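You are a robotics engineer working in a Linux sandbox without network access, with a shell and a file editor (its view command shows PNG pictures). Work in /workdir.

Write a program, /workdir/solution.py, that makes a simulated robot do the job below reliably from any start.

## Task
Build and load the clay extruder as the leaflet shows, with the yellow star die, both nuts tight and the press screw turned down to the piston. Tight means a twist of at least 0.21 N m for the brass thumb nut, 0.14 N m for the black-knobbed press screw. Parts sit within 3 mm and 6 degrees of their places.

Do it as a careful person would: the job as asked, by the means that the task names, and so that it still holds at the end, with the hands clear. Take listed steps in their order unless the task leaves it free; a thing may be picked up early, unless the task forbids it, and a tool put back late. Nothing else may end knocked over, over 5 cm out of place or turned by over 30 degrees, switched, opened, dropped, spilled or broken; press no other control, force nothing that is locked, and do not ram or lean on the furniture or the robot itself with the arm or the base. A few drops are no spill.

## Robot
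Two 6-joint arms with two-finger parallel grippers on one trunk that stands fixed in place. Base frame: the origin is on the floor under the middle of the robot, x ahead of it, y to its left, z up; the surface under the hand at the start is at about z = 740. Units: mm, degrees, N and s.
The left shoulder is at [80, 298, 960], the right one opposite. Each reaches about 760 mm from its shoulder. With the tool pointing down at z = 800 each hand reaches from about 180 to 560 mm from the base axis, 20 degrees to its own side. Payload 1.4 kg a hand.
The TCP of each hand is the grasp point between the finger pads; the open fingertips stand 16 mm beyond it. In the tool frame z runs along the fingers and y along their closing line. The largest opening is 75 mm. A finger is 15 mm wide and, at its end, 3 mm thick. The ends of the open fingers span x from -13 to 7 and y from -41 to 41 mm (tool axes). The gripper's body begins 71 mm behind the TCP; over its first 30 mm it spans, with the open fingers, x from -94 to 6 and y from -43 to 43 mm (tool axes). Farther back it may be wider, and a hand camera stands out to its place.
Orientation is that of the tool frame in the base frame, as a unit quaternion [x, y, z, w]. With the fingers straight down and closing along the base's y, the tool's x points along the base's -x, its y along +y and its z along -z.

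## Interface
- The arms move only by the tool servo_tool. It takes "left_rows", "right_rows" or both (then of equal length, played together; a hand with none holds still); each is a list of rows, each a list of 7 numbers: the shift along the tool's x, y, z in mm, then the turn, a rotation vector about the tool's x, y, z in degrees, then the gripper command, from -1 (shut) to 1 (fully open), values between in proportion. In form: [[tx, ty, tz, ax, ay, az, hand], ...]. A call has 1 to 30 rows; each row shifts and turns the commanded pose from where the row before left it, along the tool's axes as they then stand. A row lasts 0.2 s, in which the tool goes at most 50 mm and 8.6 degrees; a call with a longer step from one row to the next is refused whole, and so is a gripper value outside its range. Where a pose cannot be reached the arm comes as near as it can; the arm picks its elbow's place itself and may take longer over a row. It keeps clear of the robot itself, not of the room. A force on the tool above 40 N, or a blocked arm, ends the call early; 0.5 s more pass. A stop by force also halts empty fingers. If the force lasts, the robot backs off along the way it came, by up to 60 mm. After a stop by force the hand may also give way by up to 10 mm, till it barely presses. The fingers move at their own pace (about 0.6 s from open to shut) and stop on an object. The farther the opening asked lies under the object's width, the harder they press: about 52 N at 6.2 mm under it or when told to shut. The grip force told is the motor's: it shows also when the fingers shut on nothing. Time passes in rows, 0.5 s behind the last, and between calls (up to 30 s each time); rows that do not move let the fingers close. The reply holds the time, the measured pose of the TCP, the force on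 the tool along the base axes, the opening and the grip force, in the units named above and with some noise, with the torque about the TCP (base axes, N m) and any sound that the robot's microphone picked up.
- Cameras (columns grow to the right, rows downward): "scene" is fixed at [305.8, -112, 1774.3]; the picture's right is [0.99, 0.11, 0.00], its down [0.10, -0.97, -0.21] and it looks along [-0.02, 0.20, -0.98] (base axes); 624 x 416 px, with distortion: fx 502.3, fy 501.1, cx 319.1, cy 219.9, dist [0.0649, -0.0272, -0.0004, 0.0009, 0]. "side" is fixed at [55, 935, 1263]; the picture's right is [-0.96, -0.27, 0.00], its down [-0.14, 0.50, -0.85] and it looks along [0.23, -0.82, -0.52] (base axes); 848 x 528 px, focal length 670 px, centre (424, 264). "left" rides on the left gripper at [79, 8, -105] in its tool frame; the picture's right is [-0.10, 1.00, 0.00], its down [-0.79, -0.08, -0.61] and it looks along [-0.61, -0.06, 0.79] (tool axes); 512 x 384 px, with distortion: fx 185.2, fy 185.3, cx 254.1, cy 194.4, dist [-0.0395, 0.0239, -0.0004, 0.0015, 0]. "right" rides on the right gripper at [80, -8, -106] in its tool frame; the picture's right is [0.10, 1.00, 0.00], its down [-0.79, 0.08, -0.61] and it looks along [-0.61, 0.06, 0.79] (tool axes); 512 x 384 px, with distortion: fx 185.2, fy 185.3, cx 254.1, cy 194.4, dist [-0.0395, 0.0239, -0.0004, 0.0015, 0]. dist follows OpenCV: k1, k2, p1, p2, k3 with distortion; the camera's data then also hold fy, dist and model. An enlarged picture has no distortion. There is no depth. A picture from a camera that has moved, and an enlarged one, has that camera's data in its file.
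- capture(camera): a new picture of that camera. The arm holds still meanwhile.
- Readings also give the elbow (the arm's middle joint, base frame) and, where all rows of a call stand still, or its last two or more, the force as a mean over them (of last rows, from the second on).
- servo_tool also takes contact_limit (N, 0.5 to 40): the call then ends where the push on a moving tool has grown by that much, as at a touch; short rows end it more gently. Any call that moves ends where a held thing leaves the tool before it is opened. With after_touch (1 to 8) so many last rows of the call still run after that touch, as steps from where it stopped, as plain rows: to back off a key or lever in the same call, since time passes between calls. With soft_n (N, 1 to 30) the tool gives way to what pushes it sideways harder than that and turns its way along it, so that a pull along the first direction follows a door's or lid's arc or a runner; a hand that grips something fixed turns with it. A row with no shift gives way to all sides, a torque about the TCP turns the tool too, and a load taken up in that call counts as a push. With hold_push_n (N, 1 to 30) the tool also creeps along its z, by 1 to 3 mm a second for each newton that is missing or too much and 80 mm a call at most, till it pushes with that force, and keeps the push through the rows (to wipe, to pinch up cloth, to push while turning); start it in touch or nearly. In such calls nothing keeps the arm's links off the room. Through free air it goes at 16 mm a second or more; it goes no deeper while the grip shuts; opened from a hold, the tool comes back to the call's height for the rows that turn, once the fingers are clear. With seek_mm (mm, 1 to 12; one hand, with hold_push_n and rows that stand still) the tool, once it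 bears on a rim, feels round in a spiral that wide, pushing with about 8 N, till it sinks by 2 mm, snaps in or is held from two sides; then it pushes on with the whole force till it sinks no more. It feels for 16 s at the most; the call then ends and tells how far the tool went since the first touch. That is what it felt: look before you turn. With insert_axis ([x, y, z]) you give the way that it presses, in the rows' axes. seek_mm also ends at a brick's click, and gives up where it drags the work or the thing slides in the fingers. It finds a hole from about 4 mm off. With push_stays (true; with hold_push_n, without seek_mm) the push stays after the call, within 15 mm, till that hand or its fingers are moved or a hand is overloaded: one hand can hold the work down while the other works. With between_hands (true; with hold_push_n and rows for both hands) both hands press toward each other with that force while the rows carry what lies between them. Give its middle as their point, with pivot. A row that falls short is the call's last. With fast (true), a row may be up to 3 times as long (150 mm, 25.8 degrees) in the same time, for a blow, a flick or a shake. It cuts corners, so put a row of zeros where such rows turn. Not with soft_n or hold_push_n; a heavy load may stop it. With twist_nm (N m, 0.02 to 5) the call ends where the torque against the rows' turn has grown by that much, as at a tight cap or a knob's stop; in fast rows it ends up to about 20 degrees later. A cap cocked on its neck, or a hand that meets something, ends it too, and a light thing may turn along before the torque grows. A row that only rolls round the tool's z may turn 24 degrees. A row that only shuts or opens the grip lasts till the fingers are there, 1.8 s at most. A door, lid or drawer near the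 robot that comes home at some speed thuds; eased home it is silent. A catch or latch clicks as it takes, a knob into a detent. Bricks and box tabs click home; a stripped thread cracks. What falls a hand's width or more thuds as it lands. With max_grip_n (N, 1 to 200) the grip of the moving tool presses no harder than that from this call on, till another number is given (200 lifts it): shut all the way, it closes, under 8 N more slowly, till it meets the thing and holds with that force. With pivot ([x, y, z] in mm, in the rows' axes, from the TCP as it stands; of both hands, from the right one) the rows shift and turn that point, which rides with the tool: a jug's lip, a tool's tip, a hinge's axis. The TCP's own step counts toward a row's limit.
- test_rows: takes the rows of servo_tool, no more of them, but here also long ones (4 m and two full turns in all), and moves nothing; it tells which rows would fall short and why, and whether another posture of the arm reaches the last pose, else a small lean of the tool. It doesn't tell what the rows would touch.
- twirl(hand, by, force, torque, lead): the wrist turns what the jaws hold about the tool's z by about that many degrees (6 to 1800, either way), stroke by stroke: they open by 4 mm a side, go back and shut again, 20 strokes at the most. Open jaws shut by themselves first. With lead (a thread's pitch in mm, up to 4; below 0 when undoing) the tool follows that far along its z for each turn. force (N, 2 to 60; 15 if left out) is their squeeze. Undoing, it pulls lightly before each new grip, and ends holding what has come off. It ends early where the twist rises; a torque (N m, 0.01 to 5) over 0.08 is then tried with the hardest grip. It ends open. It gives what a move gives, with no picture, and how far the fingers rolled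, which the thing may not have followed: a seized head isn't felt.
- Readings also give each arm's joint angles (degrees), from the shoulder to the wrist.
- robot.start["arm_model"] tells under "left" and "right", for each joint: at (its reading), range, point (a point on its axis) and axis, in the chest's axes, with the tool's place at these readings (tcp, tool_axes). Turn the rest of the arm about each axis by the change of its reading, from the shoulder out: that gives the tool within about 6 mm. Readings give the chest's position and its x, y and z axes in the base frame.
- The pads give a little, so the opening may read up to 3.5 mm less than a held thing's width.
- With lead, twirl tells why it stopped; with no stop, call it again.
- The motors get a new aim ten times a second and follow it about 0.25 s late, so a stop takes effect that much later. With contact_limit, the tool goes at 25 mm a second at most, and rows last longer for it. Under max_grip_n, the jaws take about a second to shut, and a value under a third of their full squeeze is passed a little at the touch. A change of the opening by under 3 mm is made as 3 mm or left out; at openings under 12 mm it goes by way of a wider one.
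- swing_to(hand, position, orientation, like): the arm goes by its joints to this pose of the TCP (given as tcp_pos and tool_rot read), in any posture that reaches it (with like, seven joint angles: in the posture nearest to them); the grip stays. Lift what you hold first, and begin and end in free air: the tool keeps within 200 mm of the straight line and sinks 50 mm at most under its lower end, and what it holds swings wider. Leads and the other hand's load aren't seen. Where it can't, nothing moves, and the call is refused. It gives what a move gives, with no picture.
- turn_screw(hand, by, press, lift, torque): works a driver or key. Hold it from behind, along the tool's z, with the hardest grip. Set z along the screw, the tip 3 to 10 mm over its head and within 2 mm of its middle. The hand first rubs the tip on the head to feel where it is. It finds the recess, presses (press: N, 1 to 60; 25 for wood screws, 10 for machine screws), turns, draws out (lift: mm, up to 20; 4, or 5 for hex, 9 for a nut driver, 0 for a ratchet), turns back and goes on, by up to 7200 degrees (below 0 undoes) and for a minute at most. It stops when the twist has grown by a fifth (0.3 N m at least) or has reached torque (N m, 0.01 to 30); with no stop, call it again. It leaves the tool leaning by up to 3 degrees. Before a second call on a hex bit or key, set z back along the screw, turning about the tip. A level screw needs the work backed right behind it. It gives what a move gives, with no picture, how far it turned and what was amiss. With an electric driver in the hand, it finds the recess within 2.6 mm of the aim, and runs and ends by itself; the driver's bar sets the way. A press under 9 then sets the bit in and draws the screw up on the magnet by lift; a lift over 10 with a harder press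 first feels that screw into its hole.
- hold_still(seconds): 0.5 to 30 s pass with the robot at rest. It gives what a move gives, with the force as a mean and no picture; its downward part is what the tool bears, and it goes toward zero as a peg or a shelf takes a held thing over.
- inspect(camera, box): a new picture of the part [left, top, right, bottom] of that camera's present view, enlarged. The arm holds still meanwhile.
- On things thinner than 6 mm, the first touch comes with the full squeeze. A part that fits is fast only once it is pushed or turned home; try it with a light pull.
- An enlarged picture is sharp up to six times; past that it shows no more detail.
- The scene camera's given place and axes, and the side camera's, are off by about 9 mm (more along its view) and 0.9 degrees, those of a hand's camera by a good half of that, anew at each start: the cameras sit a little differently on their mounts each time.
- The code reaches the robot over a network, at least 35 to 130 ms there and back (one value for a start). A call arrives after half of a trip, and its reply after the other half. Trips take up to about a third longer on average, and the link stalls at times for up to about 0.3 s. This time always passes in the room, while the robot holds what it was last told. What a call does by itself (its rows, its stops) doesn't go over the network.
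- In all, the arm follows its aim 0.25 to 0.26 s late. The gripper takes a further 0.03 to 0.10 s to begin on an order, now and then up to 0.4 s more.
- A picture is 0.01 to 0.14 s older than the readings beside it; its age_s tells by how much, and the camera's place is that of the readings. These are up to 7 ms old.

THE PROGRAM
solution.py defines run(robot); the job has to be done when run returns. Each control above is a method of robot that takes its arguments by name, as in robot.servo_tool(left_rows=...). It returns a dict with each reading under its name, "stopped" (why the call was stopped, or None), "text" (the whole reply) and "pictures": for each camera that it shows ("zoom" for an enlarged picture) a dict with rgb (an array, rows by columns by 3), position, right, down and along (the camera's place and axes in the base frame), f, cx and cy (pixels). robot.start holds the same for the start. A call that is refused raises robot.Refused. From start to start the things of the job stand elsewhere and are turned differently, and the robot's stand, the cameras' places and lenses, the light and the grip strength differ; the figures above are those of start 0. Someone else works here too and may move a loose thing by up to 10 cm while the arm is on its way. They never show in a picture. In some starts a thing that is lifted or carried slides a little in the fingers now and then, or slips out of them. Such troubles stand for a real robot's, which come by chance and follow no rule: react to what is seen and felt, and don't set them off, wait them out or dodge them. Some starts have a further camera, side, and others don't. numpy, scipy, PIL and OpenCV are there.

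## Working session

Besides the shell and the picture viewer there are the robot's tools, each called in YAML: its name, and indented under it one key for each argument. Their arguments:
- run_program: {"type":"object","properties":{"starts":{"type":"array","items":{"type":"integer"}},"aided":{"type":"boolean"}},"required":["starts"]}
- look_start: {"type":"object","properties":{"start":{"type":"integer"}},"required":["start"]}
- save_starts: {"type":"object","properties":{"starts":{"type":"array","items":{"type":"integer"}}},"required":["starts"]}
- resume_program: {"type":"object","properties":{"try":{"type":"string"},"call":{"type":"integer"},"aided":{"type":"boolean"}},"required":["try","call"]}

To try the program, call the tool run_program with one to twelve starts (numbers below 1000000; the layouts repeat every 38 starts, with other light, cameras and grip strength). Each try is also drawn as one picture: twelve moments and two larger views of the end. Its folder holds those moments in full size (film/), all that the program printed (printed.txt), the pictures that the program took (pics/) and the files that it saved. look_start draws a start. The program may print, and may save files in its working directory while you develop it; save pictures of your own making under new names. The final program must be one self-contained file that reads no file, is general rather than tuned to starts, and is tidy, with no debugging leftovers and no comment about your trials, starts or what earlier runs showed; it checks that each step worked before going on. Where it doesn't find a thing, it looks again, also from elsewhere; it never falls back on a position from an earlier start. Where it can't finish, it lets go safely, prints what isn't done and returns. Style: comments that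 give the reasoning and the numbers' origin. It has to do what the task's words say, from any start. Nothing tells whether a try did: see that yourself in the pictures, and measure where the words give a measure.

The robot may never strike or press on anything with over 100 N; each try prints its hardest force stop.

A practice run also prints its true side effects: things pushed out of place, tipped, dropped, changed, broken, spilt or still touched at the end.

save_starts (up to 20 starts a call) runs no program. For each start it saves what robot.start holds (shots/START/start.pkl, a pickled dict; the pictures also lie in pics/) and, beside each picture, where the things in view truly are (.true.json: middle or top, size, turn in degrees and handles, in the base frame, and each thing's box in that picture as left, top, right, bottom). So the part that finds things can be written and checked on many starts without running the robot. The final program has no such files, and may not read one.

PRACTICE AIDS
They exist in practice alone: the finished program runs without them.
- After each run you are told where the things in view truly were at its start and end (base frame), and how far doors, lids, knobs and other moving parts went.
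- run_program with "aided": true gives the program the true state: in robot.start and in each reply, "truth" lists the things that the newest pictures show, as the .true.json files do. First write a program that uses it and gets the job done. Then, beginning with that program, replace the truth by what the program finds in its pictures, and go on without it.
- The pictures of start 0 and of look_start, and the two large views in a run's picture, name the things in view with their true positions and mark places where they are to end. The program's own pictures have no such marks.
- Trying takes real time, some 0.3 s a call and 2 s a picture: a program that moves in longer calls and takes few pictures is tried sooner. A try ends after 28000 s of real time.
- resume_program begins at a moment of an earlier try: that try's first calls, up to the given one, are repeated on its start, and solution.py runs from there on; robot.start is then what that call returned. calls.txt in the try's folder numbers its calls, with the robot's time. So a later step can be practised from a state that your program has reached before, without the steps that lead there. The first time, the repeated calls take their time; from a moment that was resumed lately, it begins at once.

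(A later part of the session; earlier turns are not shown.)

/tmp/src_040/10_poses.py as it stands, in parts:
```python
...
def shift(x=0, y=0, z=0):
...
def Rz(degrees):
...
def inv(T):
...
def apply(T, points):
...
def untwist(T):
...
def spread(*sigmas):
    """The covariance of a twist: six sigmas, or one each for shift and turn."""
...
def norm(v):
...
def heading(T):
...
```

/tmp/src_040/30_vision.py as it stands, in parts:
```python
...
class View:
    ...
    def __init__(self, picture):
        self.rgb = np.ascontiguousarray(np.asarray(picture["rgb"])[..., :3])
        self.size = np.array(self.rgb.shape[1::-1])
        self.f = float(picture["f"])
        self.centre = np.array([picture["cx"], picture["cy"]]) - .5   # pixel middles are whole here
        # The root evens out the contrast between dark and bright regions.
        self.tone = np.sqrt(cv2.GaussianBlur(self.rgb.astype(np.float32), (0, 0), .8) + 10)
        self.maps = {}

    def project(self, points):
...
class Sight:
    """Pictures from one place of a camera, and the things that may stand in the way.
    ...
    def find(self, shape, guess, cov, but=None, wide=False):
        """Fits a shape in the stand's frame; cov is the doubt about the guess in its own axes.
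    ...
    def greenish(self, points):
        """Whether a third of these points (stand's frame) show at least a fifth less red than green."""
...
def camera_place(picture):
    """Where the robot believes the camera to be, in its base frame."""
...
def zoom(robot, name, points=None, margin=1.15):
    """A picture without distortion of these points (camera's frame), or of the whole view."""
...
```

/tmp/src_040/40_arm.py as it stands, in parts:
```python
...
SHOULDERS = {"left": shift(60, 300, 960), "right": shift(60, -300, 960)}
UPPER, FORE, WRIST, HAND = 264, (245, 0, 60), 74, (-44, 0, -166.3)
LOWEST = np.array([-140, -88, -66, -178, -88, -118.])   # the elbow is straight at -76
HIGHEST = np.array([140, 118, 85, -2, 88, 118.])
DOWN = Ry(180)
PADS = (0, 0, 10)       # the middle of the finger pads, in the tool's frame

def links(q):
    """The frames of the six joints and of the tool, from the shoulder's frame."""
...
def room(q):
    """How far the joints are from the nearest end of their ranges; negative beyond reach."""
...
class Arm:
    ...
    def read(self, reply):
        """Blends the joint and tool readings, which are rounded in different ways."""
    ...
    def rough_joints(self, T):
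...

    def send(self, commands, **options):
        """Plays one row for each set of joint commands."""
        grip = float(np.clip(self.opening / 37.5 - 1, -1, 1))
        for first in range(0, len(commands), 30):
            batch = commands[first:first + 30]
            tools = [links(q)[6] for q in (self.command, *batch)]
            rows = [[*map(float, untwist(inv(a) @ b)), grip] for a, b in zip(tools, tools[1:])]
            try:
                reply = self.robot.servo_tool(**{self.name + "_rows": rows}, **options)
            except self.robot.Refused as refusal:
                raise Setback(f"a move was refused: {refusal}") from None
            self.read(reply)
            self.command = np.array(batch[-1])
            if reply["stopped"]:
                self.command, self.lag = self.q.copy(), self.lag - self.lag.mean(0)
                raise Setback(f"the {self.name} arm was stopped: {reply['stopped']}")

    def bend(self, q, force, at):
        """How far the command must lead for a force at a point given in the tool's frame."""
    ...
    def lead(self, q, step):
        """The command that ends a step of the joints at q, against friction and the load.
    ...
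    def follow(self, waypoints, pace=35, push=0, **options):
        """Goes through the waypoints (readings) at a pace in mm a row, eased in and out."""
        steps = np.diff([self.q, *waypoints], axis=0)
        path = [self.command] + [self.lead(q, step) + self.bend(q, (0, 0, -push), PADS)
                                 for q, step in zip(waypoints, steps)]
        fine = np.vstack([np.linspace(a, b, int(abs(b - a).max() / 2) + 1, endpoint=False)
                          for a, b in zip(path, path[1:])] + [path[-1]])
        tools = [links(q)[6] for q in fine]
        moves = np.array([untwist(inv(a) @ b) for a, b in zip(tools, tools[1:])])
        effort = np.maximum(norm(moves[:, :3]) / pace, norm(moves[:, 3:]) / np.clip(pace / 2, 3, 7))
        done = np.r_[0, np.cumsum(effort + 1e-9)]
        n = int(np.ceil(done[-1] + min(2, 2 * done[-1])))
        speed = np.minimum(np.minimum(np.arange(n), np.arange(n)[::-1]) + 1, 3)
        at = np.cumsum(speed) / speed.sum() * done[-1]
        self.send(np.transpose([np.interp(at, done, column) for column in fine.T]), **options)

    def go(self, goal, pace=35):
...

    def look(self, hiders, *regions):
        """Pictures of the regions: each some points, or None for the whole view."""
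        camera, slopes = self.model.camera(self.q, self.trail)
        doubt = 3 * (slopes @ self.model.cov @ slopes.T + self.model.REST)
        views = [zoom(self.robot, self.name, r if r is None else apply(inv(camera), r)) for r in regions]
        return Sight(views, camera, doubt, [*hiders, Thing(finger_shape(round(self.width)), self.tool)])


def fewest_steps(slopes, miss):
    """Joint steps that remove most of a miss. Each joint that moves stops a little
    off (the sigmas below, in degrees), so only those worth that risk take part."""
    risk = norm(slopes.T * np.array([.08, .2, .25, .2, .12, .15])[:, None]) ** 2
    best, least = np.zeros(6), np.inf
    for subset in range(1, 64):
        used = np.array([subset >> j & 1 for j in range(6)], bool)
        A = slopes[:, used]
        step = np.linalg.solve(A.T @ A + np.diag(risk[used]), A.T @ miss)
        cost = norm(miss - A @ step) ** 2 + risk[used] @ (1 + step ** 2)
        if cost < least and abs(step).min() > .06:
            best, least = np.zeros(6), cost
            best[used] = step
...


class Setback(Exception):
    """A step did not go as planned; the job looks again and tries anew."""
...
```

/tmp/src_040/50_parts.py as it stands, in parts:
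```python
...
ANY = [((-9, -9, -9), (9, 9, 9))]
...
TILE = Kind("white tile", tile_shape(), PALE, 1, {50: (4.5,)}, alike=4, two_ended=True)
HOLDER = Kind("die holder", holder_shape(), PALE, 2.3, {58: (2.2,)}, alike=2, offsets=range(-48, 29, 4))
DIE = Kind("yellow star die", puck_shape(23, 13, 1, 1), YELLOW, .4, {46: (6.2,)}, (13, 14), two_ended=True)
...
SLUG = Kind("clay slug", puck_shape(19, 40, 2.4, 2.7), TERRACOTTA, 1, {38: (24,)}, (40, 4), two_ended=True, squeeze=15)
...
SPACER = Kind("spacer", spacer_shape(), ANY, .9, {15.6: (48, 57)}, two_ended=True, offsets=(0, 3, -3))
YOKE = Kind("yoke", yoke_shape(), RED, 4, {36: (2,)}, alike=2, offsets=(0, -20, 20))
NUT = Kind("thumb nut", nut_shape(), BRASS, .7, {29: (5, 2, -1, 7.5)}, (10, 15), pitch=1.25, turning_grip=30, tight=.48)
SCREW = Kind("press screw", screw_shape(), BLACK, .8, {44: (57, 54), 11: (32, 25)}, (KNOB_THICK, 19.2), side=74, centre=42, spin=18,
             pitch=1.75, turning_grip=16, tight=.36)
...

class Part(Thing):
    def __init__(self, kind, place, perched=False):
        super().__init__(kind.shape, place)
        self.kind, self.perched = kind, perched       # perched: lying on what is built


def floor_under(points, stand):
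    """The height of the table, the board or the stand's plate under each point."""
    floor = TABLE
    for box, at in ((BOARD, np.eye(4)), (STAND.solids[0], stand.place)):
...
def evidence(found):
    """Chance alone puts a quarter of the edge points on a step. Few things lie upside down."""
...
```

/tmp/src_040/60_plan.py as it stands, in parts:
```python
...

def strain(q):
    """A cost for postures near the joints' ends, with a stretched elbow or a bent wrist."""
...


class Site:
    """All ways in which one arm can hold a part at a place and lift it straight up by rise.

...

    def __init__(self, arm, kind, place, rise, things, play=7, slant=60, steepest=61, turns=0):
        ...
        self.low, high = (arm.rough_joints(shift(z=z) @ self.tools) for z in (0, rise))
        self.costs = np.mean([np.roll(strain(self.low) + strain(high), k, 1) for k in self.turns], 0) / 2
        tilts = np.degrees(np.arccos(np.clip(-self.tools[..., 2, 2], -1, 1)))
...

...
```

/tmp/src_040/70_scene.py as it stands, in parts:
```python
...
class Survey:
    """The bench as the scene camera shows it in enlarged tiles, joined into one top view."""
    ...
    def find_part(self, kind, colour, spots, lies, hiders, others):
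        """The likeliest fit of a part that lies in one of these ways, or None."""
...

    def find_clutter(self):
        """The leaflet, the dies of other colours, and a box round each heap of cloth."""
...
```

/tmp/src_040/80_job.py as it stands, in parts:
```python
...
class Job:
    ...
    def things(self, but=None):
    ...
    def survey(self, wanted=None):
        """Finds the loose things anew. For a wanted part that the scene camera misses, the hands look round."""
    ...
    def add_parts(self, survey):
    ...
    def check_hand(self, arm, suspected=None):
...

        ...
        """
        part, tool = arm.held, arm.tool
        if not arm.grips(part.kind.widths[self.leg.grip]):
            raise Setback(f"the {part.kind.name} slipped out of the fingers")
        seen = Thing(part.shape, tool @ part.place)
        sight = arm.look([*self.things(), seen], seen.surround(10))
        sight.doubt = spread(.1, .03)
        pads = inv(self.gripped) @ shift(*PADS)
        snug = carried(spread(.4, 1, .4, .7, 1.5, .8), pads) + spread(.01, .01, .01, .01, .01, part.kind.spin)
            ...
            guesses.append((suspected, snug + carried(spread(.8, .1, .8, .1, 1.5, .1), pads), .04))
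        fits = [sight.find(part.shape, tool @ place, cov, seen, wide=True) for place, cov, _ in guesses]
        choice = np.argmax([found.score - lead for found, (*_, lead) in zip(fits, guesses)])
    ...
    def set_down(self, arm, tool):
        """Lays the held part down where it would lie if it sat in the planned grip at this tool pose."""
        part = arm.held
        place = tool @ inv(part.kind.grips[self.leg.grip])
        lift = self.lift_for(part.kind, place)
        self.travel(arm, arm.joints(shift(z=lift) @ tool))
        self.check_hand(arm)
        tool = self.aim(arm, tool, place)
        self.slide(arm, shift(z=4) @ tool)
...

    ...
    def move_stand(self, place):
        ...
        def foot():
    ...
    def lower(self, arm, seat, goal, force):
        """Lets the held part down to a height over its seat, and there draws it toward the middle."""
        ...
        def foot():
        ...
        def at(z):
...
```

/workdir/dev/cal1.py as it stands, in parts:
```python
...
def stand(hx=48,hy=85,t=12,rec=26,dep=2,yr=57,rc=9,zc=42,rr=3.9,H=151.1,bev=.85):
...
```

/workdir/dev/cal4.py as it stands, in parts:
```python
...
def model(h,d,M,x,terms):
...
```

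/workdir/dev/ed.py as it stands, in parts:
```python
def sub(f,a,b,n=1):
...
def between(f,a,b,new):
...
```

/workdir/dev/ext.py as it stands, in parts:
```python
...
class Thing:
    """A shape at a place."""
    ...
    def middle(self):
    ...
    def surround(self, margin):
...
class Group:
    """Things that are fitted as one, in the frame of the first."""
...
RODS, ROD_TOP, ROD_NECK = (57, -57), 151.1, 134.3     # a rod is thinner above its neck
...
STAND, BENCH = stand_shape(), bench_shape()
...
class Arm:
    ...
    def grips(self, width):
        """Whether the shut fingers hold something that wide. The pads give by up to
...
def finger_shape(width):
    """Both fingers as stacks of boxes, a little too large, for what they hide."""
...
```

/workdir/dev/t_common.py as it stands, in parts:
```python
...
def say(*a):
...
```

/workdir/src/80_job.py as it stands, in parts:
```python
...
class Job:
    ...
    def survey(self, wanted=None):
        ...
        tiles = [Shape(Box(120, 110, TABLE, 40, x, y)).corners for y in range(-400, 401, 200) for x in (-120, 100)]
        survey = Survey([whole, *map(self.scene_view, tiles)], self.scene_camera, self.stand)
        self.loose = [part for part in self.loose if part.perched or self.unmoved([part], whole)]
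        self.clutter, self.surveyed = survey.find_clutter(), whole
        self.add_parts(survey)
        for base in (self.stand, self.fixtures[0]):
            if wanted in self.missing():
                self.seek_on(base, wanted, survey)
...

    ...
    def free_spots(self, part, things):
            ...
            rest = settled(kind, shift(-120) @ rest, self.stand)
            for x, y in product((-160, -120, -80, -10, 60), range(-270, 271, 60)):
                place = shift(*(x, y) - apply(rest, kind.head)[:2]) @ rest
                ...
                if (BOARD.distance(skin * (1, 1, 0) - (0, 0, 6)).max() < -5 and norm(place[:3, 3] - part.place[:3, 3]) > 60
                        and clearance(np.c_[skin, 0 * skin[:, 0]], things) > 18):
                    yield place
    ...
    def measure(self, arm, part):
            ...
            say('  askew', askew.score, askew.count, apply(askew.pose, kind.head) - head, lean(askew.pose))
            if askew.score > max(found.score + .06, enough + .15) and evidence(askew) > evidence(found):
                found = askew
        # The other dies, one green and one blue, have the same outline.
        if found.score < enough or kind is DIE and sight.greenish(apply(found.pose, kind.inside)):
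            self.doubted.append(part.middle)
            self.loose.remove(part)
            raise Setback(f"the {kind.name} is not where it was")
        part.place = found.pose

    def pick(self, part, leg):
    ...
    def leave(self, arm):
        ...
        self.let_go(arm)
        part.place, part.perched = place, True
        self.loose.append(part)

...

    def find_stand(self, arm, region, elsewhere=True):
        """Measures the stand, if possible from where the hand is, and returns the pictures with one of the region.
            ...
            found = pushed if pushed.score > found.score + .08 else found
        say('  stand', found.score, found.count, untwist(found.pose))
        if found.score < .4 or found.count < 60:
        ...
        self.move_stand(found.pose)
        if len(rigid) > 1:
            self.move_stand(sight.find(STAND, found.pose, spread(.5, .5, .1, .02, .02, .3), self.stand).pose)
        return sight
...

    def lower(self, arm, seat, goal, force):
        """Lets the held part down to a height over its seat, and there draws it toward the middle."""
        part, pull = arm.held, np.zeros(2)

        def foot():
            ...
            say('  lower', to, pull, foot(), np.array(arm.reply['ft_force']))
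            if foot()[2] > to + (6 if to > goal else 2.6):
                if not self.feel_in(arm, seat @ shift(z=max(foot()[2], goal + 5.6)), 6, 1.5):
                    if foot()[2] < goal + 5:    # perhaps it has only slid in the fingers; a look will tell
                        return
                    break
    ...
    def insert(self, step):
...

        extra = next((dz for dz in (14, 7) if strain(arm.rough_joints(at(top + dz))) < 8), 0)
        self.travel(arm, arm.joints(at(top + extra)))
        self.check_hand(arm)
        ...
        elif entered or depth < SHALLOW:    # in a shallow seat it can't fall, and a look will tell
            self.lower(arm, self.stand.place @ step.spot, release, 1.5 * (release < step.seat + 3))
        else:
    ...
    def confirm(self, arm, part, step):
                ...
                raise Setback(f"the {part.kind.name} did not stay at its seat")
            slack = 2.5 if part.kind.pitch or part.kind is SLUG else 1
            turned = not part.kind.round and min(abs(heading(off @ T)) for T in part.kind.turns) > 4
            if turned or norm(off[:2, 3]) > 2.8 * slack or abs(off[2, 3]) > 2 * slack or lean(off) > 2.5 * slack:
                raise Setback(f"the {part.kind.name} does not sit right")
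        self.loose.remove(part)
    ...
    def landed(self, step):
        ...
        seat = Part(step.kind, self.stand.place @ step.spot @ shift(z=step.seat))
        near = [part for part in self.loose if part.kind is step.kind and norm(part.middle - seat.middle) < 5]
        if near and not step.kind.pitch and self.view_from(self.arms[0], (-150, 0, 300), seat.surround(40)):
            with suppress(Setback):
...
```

```bash
cd /workdir; cat dev/ed.py; cat > /tmp/e.py <<'E'
exec(open('/workdir/dev/ed.py').read())
# 1 easing at the end of a loaded move
sub('40_arm.py','''        self.send(np.transpose([np.interp(at, done, column) for column in fine.T]), **options)
''','''        commands = list(np.transpose([np.interp(at, done, column) for column in fine.T]))
        # The robot takes itself for blocked if a call ends with the tool 30 mm from its command.
        # With a load, the lead against friction is therefore taken back once the arm has arrived.
        if self.held and norm((links(path[-1]) - links(waypoints[-1]))[6, :3, 3]) > 20:
            commands += [path[-1], path[-1], self.lead(waypoints[-1], np.zeros(6))]
        self.send(commands, **options)
''')
sub('40_arm.py','''                self.command, self.lag = self.q.copy(), self.lag - self.lag.mean(0)
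''','''                self.command, self.lag = self.q.copy(), self.lag - self.lag.mean(0)
                if "left the tool" in reply["stopped"]:
                    self.held = None
''')
# 2 strain per arm
between('60_plan.py','def strain(q):','class Site:','')
sub('40_arm.py','''    def send(self, commands''','''    def strain(self, q):
        """A cost for postures near the joints' ends, with a bent wrist or a stretched elbow.

        Pictures show that a nearly stretched elbow is straighter than it reads, by about the
        wrist's zero error over the sine of its bend. Under 13 degrees the arm sways and falls short.
        """
        bend = q[..., 2] - STRAIGHT
        bend = bend - max(self.model.zero[3], 0) / np.sin(np.radians(bend))
        cost = (np.maximum(15 - room(q), 0) / 6) ** 2 + (q[..., 4] / 45) ** 2 + (q[..., 5] / 120) ** 2
        return np.where((room(q) > 4) & (bend > 13), cost + (np.maximum(46 - bend, 0) / 17) ** 2, np.inf)

    def send(self, commands''')
sub('40_arm.py','LOWEST = np.array([-140, -88, -66, -178, -88, -118.])   # the elbow is straight at -76\nHIGHEST = np.array([140, 118, 85, -2, 88, 118.])\n','LOWEST = np.array([-140, -88, -66, -178, -88, -118.])\nHIGHEST = np.array([140, 118, 85, -2, 88, 118.])\nSTRAIGHT = -76.2        # the elbow\'s angle with the arm at full stretch\n')
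sub('60_plan.py','strain(self.low) + strain(high)','arm.strain(self.low) + arm.strain(high)')
sub('80_job.py','''        extra = next((dz for dz in (14, 7) if strain(arm.rough_joints(at(top + dz))) < 8), 0)
''','''        extra = min((14, 7, 0), key=lambda dz: arm.strain(arm.rough_joints(at(top + dz))) - dz / 10)
''')
# 3 rest before pictures
sub('30_vision.py','''        self.maps = {}
''','''        self.maps, self.place = {}, camera_place(picture)
''')
between('40_arm.py','    def look(self, hiders','def fewest_steps','''    def look(self, hiders, *regions):
        """Pictures of the regions, each some points or None for the whole view, once the arm is at rest."""
        for _ in range(4):
            camera, slopes = self.model.camera(self.q, self.trail)
            views = [zoom(self.robot, self.name, r if r is None else apply(inv(camera), r)) for r in regions]
            last_read = SHOULDERS[self.name] @ links(self.q)[6] @ self.model.given_mount
            say('    drift', untwist(inv(last_read) @ views[-1].place)) if norm(untwist(inv(last_read) @ views[-1].place)[:3]) > .5 else 0
            if norm((views[-1].place - last_read)[:3, 3]) < 1:
                break
            self.read(self.robot.hold_still(seconds=.5))
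        doubt = 3 * (slopes @ self.model.cov @ slopes.T + self.model.REST)
        return Sight(views, camera, doubt, [*hiders, Thing(finger_shape(round(self.width)), self.tool)])


''')
# 4 stalls on the rods, landed, stand refit
sub('80_job.py','''    def lower(self, arm, seat, goal, force):
        """Lets the held part down to a height over its seat, and there draws it toward the middle."""
        part, pull = arm.held, np.zeros(2)
''','''    def lower(self, arm, step, goal):
        """Lets the held part down to a height over its seat, and there draws it toward the middle."""
        part, seat, pull = arm.held, self.stand.place @ step.spot, np.zeros(2)
        force = 1.5 * (goal < step.seat + 3)
''')
sub('80_job.py','''            if foot()[2] > to + (6 if to > goal else 2.6):
''','''            if foot()[2] > to + (6 if to > goal else 2.6):
                if step.entry == ROD_TOP and foot()[2] < min(goal + 30, ROD_NECK - 20):
                    return      # well down the rods, it slides the rest more easily by itself
''')
sub('80_job.py','self.lower(arm, self.stand.place @ step.spot, release, 1.5 * (release < step.seat + 3))','self.lower(arm, step, release)')
sub('80_job.py','''        near = [part for part in self.loose if part.kind is step.kind and norm(part.middle - seat.middle) < 5]
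''','''        near = [part for part in self.loose if part.kind is step.kind and not part.rejected
                and norm(part.middle - seat.middle) < 12]
''')
sub('50_parts.py','''        self.kind, self.perched = kind, perched       # perched: lying on what is built
''','''        self.kind = kind
        self.perched = perched      # it lies on what is built
        self.rejected = False       # a close look has shown that it is not in its seat
''')
sub('80_job.py','''        part.place, part.perched = place, True
''','''        part.place, part.perched, part.rejected = place, True, False
''')
sub('80_job.py','''            slack = 2.5 if part.kind.pitch or part.kind is SLUG else 1
''','''            # Threads and the barrel leave play; the tile's recess is only 2 deep.
            slack = {NUT: 2.5, SCREW: 2.5, SLUG: 2.5, TILE: .65}.get(part.kind, 1)
''')
sub('80_job.py','''                raise Setback(f"the {part.kind.name} does not sit right")''','''                part.rejected = True
                raise Setback(f"the {part.kind.name} does not sit right")''')
sub('80_job.py','''        survey = Survey([whole, *map(self.scene_view, tiles)], self.scene_camera, self.stand)
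''','''        survey = Survey([whole, *map(self.scene_view, tiles)], self.scene_camera, self.stand)
        found = self.fit_stand(Sight(survey.views, self.scene_camera, spread(.1, .02), self.things()))
        say('  scene stand', found.score, found.count, untwist(found.pose))
        if found.score > .45 and norm(apply(found.pose, STAND.corners) - apply(self.stand.place, STAND.corners)).max() > 3:
            self.move_stand(found.pose)
''')
between('80_job.py','    def find_stand(self, arm','''        say('  stand', found.score''','''    def fit_stand(self, sight):
        """From some sides little of the stand shows, so the parts that fit its rods closely are fitted along with it."""
        rigid = [self.stand, *(part for part in self.built[1:] if part.kind in (HOLDER, SPACER, YOKE))]
        sight = Sight(sight.views, sight.camera, sight.doubt, [h for h in sight.hiders if h not in rigid])
        level = shift(*self.stand.place[:2, 3]) @ Rz(heading(self.stand.place))
        found = sight.find(Group(*rigid), level, spread(1, 1, .2, .05, .05, .5))
        if found.score < .55:
            pushed = sight.find(Group(*rigid), level, spread(6, 6, .2, .05, .05, 4), wide=True)
            return pushed if pushed.score > found.score + .08 else found
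        return found

    def find_stand(self, arm, region, elsewhere=True):
        """Measures the stand, if possible from where the hand is, and returns the pictures with one of the region."""
        held = [Thing(arm.held.shape, arm.tool @ arm.held.place)] if arm.held else []
        sight = arm.look([*self.things(), *held], None, region)
        found = self.fit_stand(sight)
''')
sub('80_job.py','        if len(rigid) > 1:\n','        if len(self.built) > 2:     # the stand alone, since the parts on its rods have some play\n')
# 5 dies
sub('80_job.py','''            if askew.score > max(found.score + .06, enough + .15) and evidence(askew) > evidence(found):
''','''            if askew.score > max(found.score, enough) + .15 and askew.count > .6 * found.count:
''')
sub('80_job.py','''        # The other dies, one green and one blue, have the same outline.
        if found.score < enough or kind is DIE and sight.greenish(apply(found.pose, kind.inside)):
            self.doubted.append(part.middle)
            self.loose.remove(part)
            raise Setback(f"the {kind.name} is not where it was")
        part.place = found.pose
''','''        if found.score < enough:
            self.doubted.append(part.middle)
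            self.loose.remove(part)
            raise Setback(f"the {kind.name} is not where it was")
        part.place = found.pose
        # The other dies, one green and one blue, have the same outline, and glare may bleach them from afar.
        if kind is DIE and sight.greenish(apply(part.place, kind.inside)):
            self.loose.remove(part)
            self.fixtures.append(part)
            raise Setback("this die is not the yellow one")
''')
sub('80_job.py','''        self.add_parts(survey)
        for base''','''        self.add_parts(survey)
        self.clutter += survey.find_pale_dies([self.fixtures[0], *self.built, *self.loose])
        for base''')
sub('70_scene.py','''    def find_clutter(self):''','''    def find_pale_dies(self, hiders):
        """Dies that are left over when the parts have been found; glare has hidden their colour."""
        dies = []
        while (found := self.find_part(DIE, ANY, self.spots, [np.eye(4)], hiders, hiders + dies)) and found.score > .6:
            dies.append(Thing(DIE.shape, found.pose))
        return dies

    def find_clutter(self):''')
sub('80_job.py','product((-160, -120, -80, -10, 60), range(-270, 271, 60))','product((-160, -125, -90, -50, -10, 60), range(-275, 276, 50))')
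sub('80_job.py','things) > 18):','things) > 15):')
E
python3 /tmp/e.py; grep -n 'def mkview' -A4 dev/*.py | head -12; grep -n 'View(' src/*.py dev/*.py | cut -c1-140; sed -n 1,84p src/10_poses.py | grep -n 'def ' 
```

```text
def sub(f,a,b,n=1):
    s=open(f).read(); assert a in s,(f,a); open(f,'w').write(s.replace(a,b,n))
def between(f,a,b,new):
    s=open(f).read(); i=s.index(a); j=s.index(b,i) if b else len(s); open(f,'w').write(s[:i]+new+s[j:])
import os; os.chdir('/workdir/src')
dev/sv.py:3:def mkview(t): 
dev/sv.py-4-    png,f,c=t; return View(dict(rgb=cv2.imdecode(png,1),f=f,cx=c[0]+.5,cy=c[1]+.5))
dev/sv.py-5-SURV={int(f.split('start')[1].split('/')[0]):f for f in sorted(glob.glob('/workdir/runs/0*/survey.pkl'))}
dev/sv.py-6-def survey_data(s):
dev/sv.py-7-    d=pickle.load(open(SURV[s],'rb')); d['views']=[mkview(v) for v in d['views']]
src/30_vision.py:200:    return View(robot.inspect(camera=name, box=box)["pictures"]["zoom"])
dev/cal1.py:21:        v=View(e['pic']);C0=inv(v.read)@S;cov=campri(C0,8,3)
dev/cal2.py:7:        v=View(e['pic']);C0=inv(v.read)@S;items.append(dict(view=v,C0=C0,cov=campri(C0,8,3),C=f[0]))
dev/cal3.py:9:        r=e['r'];q=angles(h,r[h+'_joint angles']);v=View(e['pic'])
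dev/ext.py:561:    return View(robot.inspect(camera=name, box=box)["pictures"]["zoom"])
dev/grip1.py:4:    e=lg[k];v=View(e['pic']);x,M=CAL['left'];q=angles('left',e['r']['left_joint angles']);p,R=fk('left',q+x[:6]+x[18:24]*torq
dev/parts0.py:32:    h=e['h'];x,M=CAL[h];v=View(e['pic']);T=v.read@inv(M);q=ik(h,T[:3,3],T[:3,:3])
dev/parts0.py:40:v=View(pickle.load(open('shots/0/start.pkl','rb'))['pictures']['side']);S=frame(None,[383,120,752]);g=[(stand(),np.eye(4)),
dev/parts0.py:52:        if e['tag'] in side:items.append(dict(view=View(e['pic']),C0=inv(SIDE)@place(es[-1 if name=='steel' else 0]['truth'
dev/parts1.py:18:        if e['tag'] in side:items.append(dict(view=View(e['pic']),C0=inv(SIDE)@place(es[0]['truth'])))
dev/parts2.py:5:items+=[dict(view=View(e['pic']),W=inv(SIDE)) for e in sidelog if e['tag']=='screw']
dev/refine.py:12:        v=View(dict(rgb=cv2.imdecode(png,1),f=ff,cx=c[0]+.5,cy=c[1]+.5))
dev/sv.py:4:    png,f,c=t; return View(dict(rgb=cv2.imdecode(png,1),f=f,cx=c[0]+.5,cy=c[1]+.5))
dev/t_exp1.py:8:    views = [View(pics[0])]
4:def pose(axes=np.eye(3), at=(0, 0, 0)):
10:def shift(x=0, y=0, z=0):
14:def turn(i, j, degrees):
23:def Rx(degrees):
27:def Ry(degrees):
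31:def Rz(degrees):
35:def inv(T):
39:def apply(T, points):
43:def twist(x):
52:def untwist(T):
56:def adjoint(T):
64:def carried(cov, T):
68:def spread(*sigmas):
73:def norm(v):
77:def lean(T):
82:def heading(T):
```

```bash
cd /workdir; cat > /tmp/e.py <<'E'
exec(open('/workdir/dev/ed.py').read())
sub('50_parts.py','''class Part(Thing):
    def __init__(self, kind, place, perched=False):
        super().__init__(kind.shape, place)
        self.kind = kind
        self.perched = perched      # it lies on what is built
        self.rejected = False       # a close look has shown that it is not in its seat
''','''class Part(Thing):
    """A perched part lies on what is built; a rejected one has been seen there, but not in its seat."""

    rejected = False

    def __init__(self, kind, place, perched=False):
        super().__init__(kind.shape, place)
        self.kind, self.perched = kind, perched
''')
sub('80_job.py','''        part, tool = arm.held, arm.tool
        if not arm.grips(part.kind.widths[self.leg.grip]):
            raise Setback(f"the {part.kind.name} slipped out of the fingers")
        seen = Thing(part.shape, tool @ part.place)
        sight = arm.look([*self.things(), seen], seen.surround(10))
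        sight.doubt = spread(.1, .03)
''','''        part = arm.held
        if not arm.grips(part.kind.widths[self.leg.grip]):
            raise Setback(f"the {part.kind.name} slipped out of the fingers")
        sight = arm.look(self.things(), Thing(part.shape, arm.tool @ part.place).surround(10))
        sight.doubt, tool = spread(.1, .03), arm.tool
''')
sub('80_job.py','tool @ place, cov, seen, wide=True)','tool @ place, cov, wide=True)')
sub('../dev/sv.py','f=f,cx=c[0]+.5,cy=c[1]+.5))','f=f,cx=c[0]+.5,cy=c[1]+.5,right=[1,0,0],down=[0,1,0],along=[0,0,1],position=[0,0,0]))')
E
python3 /tmp/e.py; echo /workdir/runs/040_start44/ck_472.pkl > dev/resume.txt; echo 'LAST = 9' > dev/t_x.py; python3 build.py t_common.py t_run.py t_x.py
```

```text
(no output)
```

resume_program:
  try: "040_start44"
  call: 472

```text
start 44: the program ran to its end; ended at 2368 s after 1127 calls; force stops 2, the hardest at 45 N; side effects: none; picture: runs/045_start44/film.png
truly, at the start (base frame, mm): white catch tile middle [393.0, 155.0, 758.0], turned -90.0 degrees; silver die holder middle [398.0, 290.0, 758.0], turned -90.0 degrees; yellow star die middle [364.0, -161.0, 758.0], turned 172.0 degrees; aluminium barrel middle [509.0, 237.0, 782.0], turned 134.0 degrees; terracotta clay slug middle [470.0, 486.0, 760.0], turned -173.0 degrees; black piston middle [418.0, 407.0, 764.0], turned -117.0 degrees; steel spacer tube middle [588.0, 230.0, 789.0], turned -90.0 degrees; steel spacer tube middle [588.0, 300.0, 789.0], turned -90.0 degrees; red yoke middle [493.0, -121.0, 759.0], turned -89.0 degrees; brass thumb nut middle [397.0, -255.0, 759.0], turned -17.0 degrees; brass thumb nut middle [551.0, -189.0, 759.0], turned 10.0 degrees; black-knobbed press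 screw middle [570.0, -80.0, 767.0], turned -25.0 degrees; green strip die middle [388.0, -85.0, 758.0], turned -90.0 degrees; blue coil die middle [388.0, 75.0, 758.0], turned -90.0 degrees; extruder parts board middle [488.0, 70.0, 761.0], turned -90.0 degrees; red extruder stand middle [533.0, 70.0, 827.0], turned -90.0 degrees
truly, at the end (base frame, mm): white catch tile middle [534.0, 69.0, 767.0], turned -90.0 degrees; silver die holder middle [533.0, 70.0, 800.0], turned -90.0 degrees; yellow star die middle [533.0, 70.0, 808.0], turned -129.0 degrees; aluminium barrel middle [544.0, 207.0, 782.0], turned 137.0 degrees; terracotta clay slug middle [470.0, 486.0, 760.0], turned -173.0 degrees; black piston middle [418.0, 407.0, 764.0], turned -117.0 degrees; steel spacer tube middle [588.0, 230.0, 789.0], turned -90.0 degrees; steel spacer tube middle [588.0, 300.0, 789.0], turned -90.0 degrees; red yoke middle [533.0, 70.0, 822.0], turned 90.0 degrees; brass thumb nut middle [397.0, -255.0, 759.0], turned -17.0 degrees; brass thumb nut middle [551.0, -189.0, 759.0], turned 10.0 degrees; black-knobbed press screw middle [573.0, -75.0, 767.0], turned 21.0 degrees
Setback with the yoke: something is in the left hand's way.
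Setback with the yoke: the left arm was stopped: stopped in row 1 (left hand): the arm was blocked; the commanded pose is now the measured one.
Setback with the yoke: the yoke did not stay at its seat.
Setback with the yoke: the yoke does not come into a good grip.
Setback with the yoke: the yoke does not come into a good grip.
Setback with the yoke: no hand gets at the yoke.
Setback with the yoke: no hand gets at the yoke.
Setback with the yoke: no hand gets at the yoke.
Setback with the yoke: the yoke does not come into a good grip.
Setback with the yoke: no hand gets at the yoke.
Not done: yoke, thumb nut, thumb nut, press screw
```

```bash
cd /workdir; python3 dev/lg.py 045_start44 472 580 220 | grep -v -E 'change|press |SURVEY' | cut -c1-230 | head -60
```

```text
473 TEXT left hand out of reach, approached as far as the arm can: row 13 (row 13: the arm can't take that pose from this posture; short by 9.0 mm and 1.0 degrees)
473 TEXT left joints allow a turn about the tool's z of: [0.0, 0.0]
473 BLOCKED goal [85 -5 12 -14 0 0] q [69.34 68.34 -68.68 -30.69 6.21 -70.99] command [85.26 -5.85 12.51 -13.43 -0.26 -0.44] lag [0.08 -1.4 -0.27 -0.21 -0.81 -0.02 0.81 0.67 1.06 1.12 0.33 0.34]
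473 SETBACK something is in the left hand's way
474 TEXT stopped in row 1 (left hand): the arm was blocked; the commanded pose is now the measured one
474 SETBACK the left arm was stopped: stopped in row 1 (left hand): the arm was blocked; the commanded pose is now the measured one
476 TEXT 1.00 times; it has an f, cx and cy of its own
486 scene stand 0.51 2084.3 [0.34 -1.08 -0.01 0.01 0.01 -0.47]
486 ROUTE yoke right 1.21 36 [-0. 0. 17.7 0. -0. 0.] [-90. -125. 17.7] False
487 TEXT right joints allow a turn about the tool's z of: [190.0, -50.0]
488 drift [-0.64 0.23 0.02 -0.08 0.01 -0.07]
488 measure yoke 0.76 212.6 [-0.25 1.15 -0.07] 0.23
490 settled 1 [1.99 -0.28 0.48 -0.02 -0.62 -0.04]
492 settled 0 [-0.26 0.17 -0.87 -0.02 0.06 -0.04]
493 gripped 36 35.6 [-0.06 0.31 0.87 -0.05 0.05 0.04]
499 drift [-0.25 -0.68 -0.24 -0.04 -0.05 -0.07]
499 hand 35.6 0.69 0.68 [-1.07 0.04 -0.48 -0.08 -0.34 -0.13] choice 0 [0.69, 0.68] foot [-1.18 0.06 -0.48]
506 ROUTE yoke left 5.34 36 [-25. 0. 18.75 0. -30. 0.] [-0.37 23.72 146.82] True
509 measure yoke 0.77 213.2 [0.53 1.87 -1.09] 0.16
516 settled 6 [0.87 -2.04 4.3 -0.08 -0.26 0.29]
524 settled 6 [-1.25 -0.31 1.47 0.09 0.06 -0.03]
525 gripped 36 35.6 [0.35 -0.31 -1.89 -0.06 0.06 0.07]
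531 drift [0.47 0.04 0.57 0.06 0.01 -0.04]
531 hand 35.6 0.7 0.71 [-0.03 0.42 0.39 0.06 -0.17 0.69] choice 0 [0.7, 0.71] foot [-0.11 0.25 0.35]
533 drift [0.46 -0.05 0.6 0.06 -0. -0.06]
533 stand 0.53 372.4 [5.31 0.58 1.09 0.55 -0.15 -0.37]
533 seat [5.4 0.43 1.04 0.56 -0.13 -0.34] off [0. 0.]
539 settled 6 [1.37 0.06 3.88 -1.12 -0.54 -0.22]
544 lower 128.0 [0. 0.] [2.07 0.39 128.49] [3.1 -0.8 -3.6]
545 lower 128.0 [-0.69 -0.13] [0.37 0.53 127.96] [-0.5 0.9 -3.]
551 drift [0.45 0.44 0.39 0.02 0.01 -0.01]
551 stand 0.57 324.6 [4.48 -0.15 0.06 0.25 -0.03 -0.37]
551 placed yoke 49.7 0.21 391.2 [1.07 -1.97 -1.65 0.61 -2.92 178.47]
551 SETBACK the yoke did not stay at its seat
563 scene stand 0.52 2091.3 [0.35 -1.16 -0.02 0. 0.01 -0.48]
563 PUSH yoke [30.36 -79.88 29.89] [-30. 0. 0.] -3.21
571 settled 0 [0.38 -0.63 -0.84 -0.12 -0.15 -0.02]
```

```bash
cd /workdir && wc -l src/*.py && cat build.py && ls dev
```

```text
    19 src/00_head.py
    84 src/10_poses.py
   258 src/20_shapes.py
   201 src/30_vision.py
   346 src/40_arm.py
    66 src/45_hand.py
   309 src/50_parts.py
   136 src/60_plan.py
   188 src/70_scene.py
   891 src/80_job.py
    13 src/90_run.py
  2511 total
"""build.py [final | tail.py ...]: joins src/*.py into dev/ext.py; solution.py = that plus optional dev tails. final strips say()/checkpoint() lines."""
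import glob,sys,re
src=''.join(open(f).read() for f in sorted(glob.glob('/workdir/src/*.py'))).rstrip()+'\n'
open('/workdir/dev/ext.py','w').write(src)
if len(sys.argv)>1 and sys.argv[1]=='final':open('/workdir/solution.py','w').write(re.sub(r'(?m)^ *(say|checkpoint)\(.*\n','',src))
elif len(sys.argv)>1:open('/workdir/solution.py','w').write(src+'\n\n'+''.join(open('/workdir/dev/'+t).read() for t in sys.argv[1:]))
__pycache__
base0.py
cal1.py
cal2.py
cal3.py
cal4.py
cal5.py
cal6.py
dims.py
ed.py
ext.py
grip1.py
kin.py
lg.py
mont.py
off.py
old_80_job.py.txt
parts0.py
parts1.py
parts2.py
plot.py
refine.py
resume.txt
slips.py
strokes.py
sv.py
t_aided.py
t_common.py
t_exp1.py
t_exp2.py
t_exp3.py
t_exp4.py
t_exp5.py
t_exp6.py
t_exp7.py
t_run.py
t_x.py
tck.py
tcl.py
tfb.py
tmap.py
tper.py
tplan.py
trm.py
trt.py
tsv.py
tsv.sh
tsv2.py
vis.py
```

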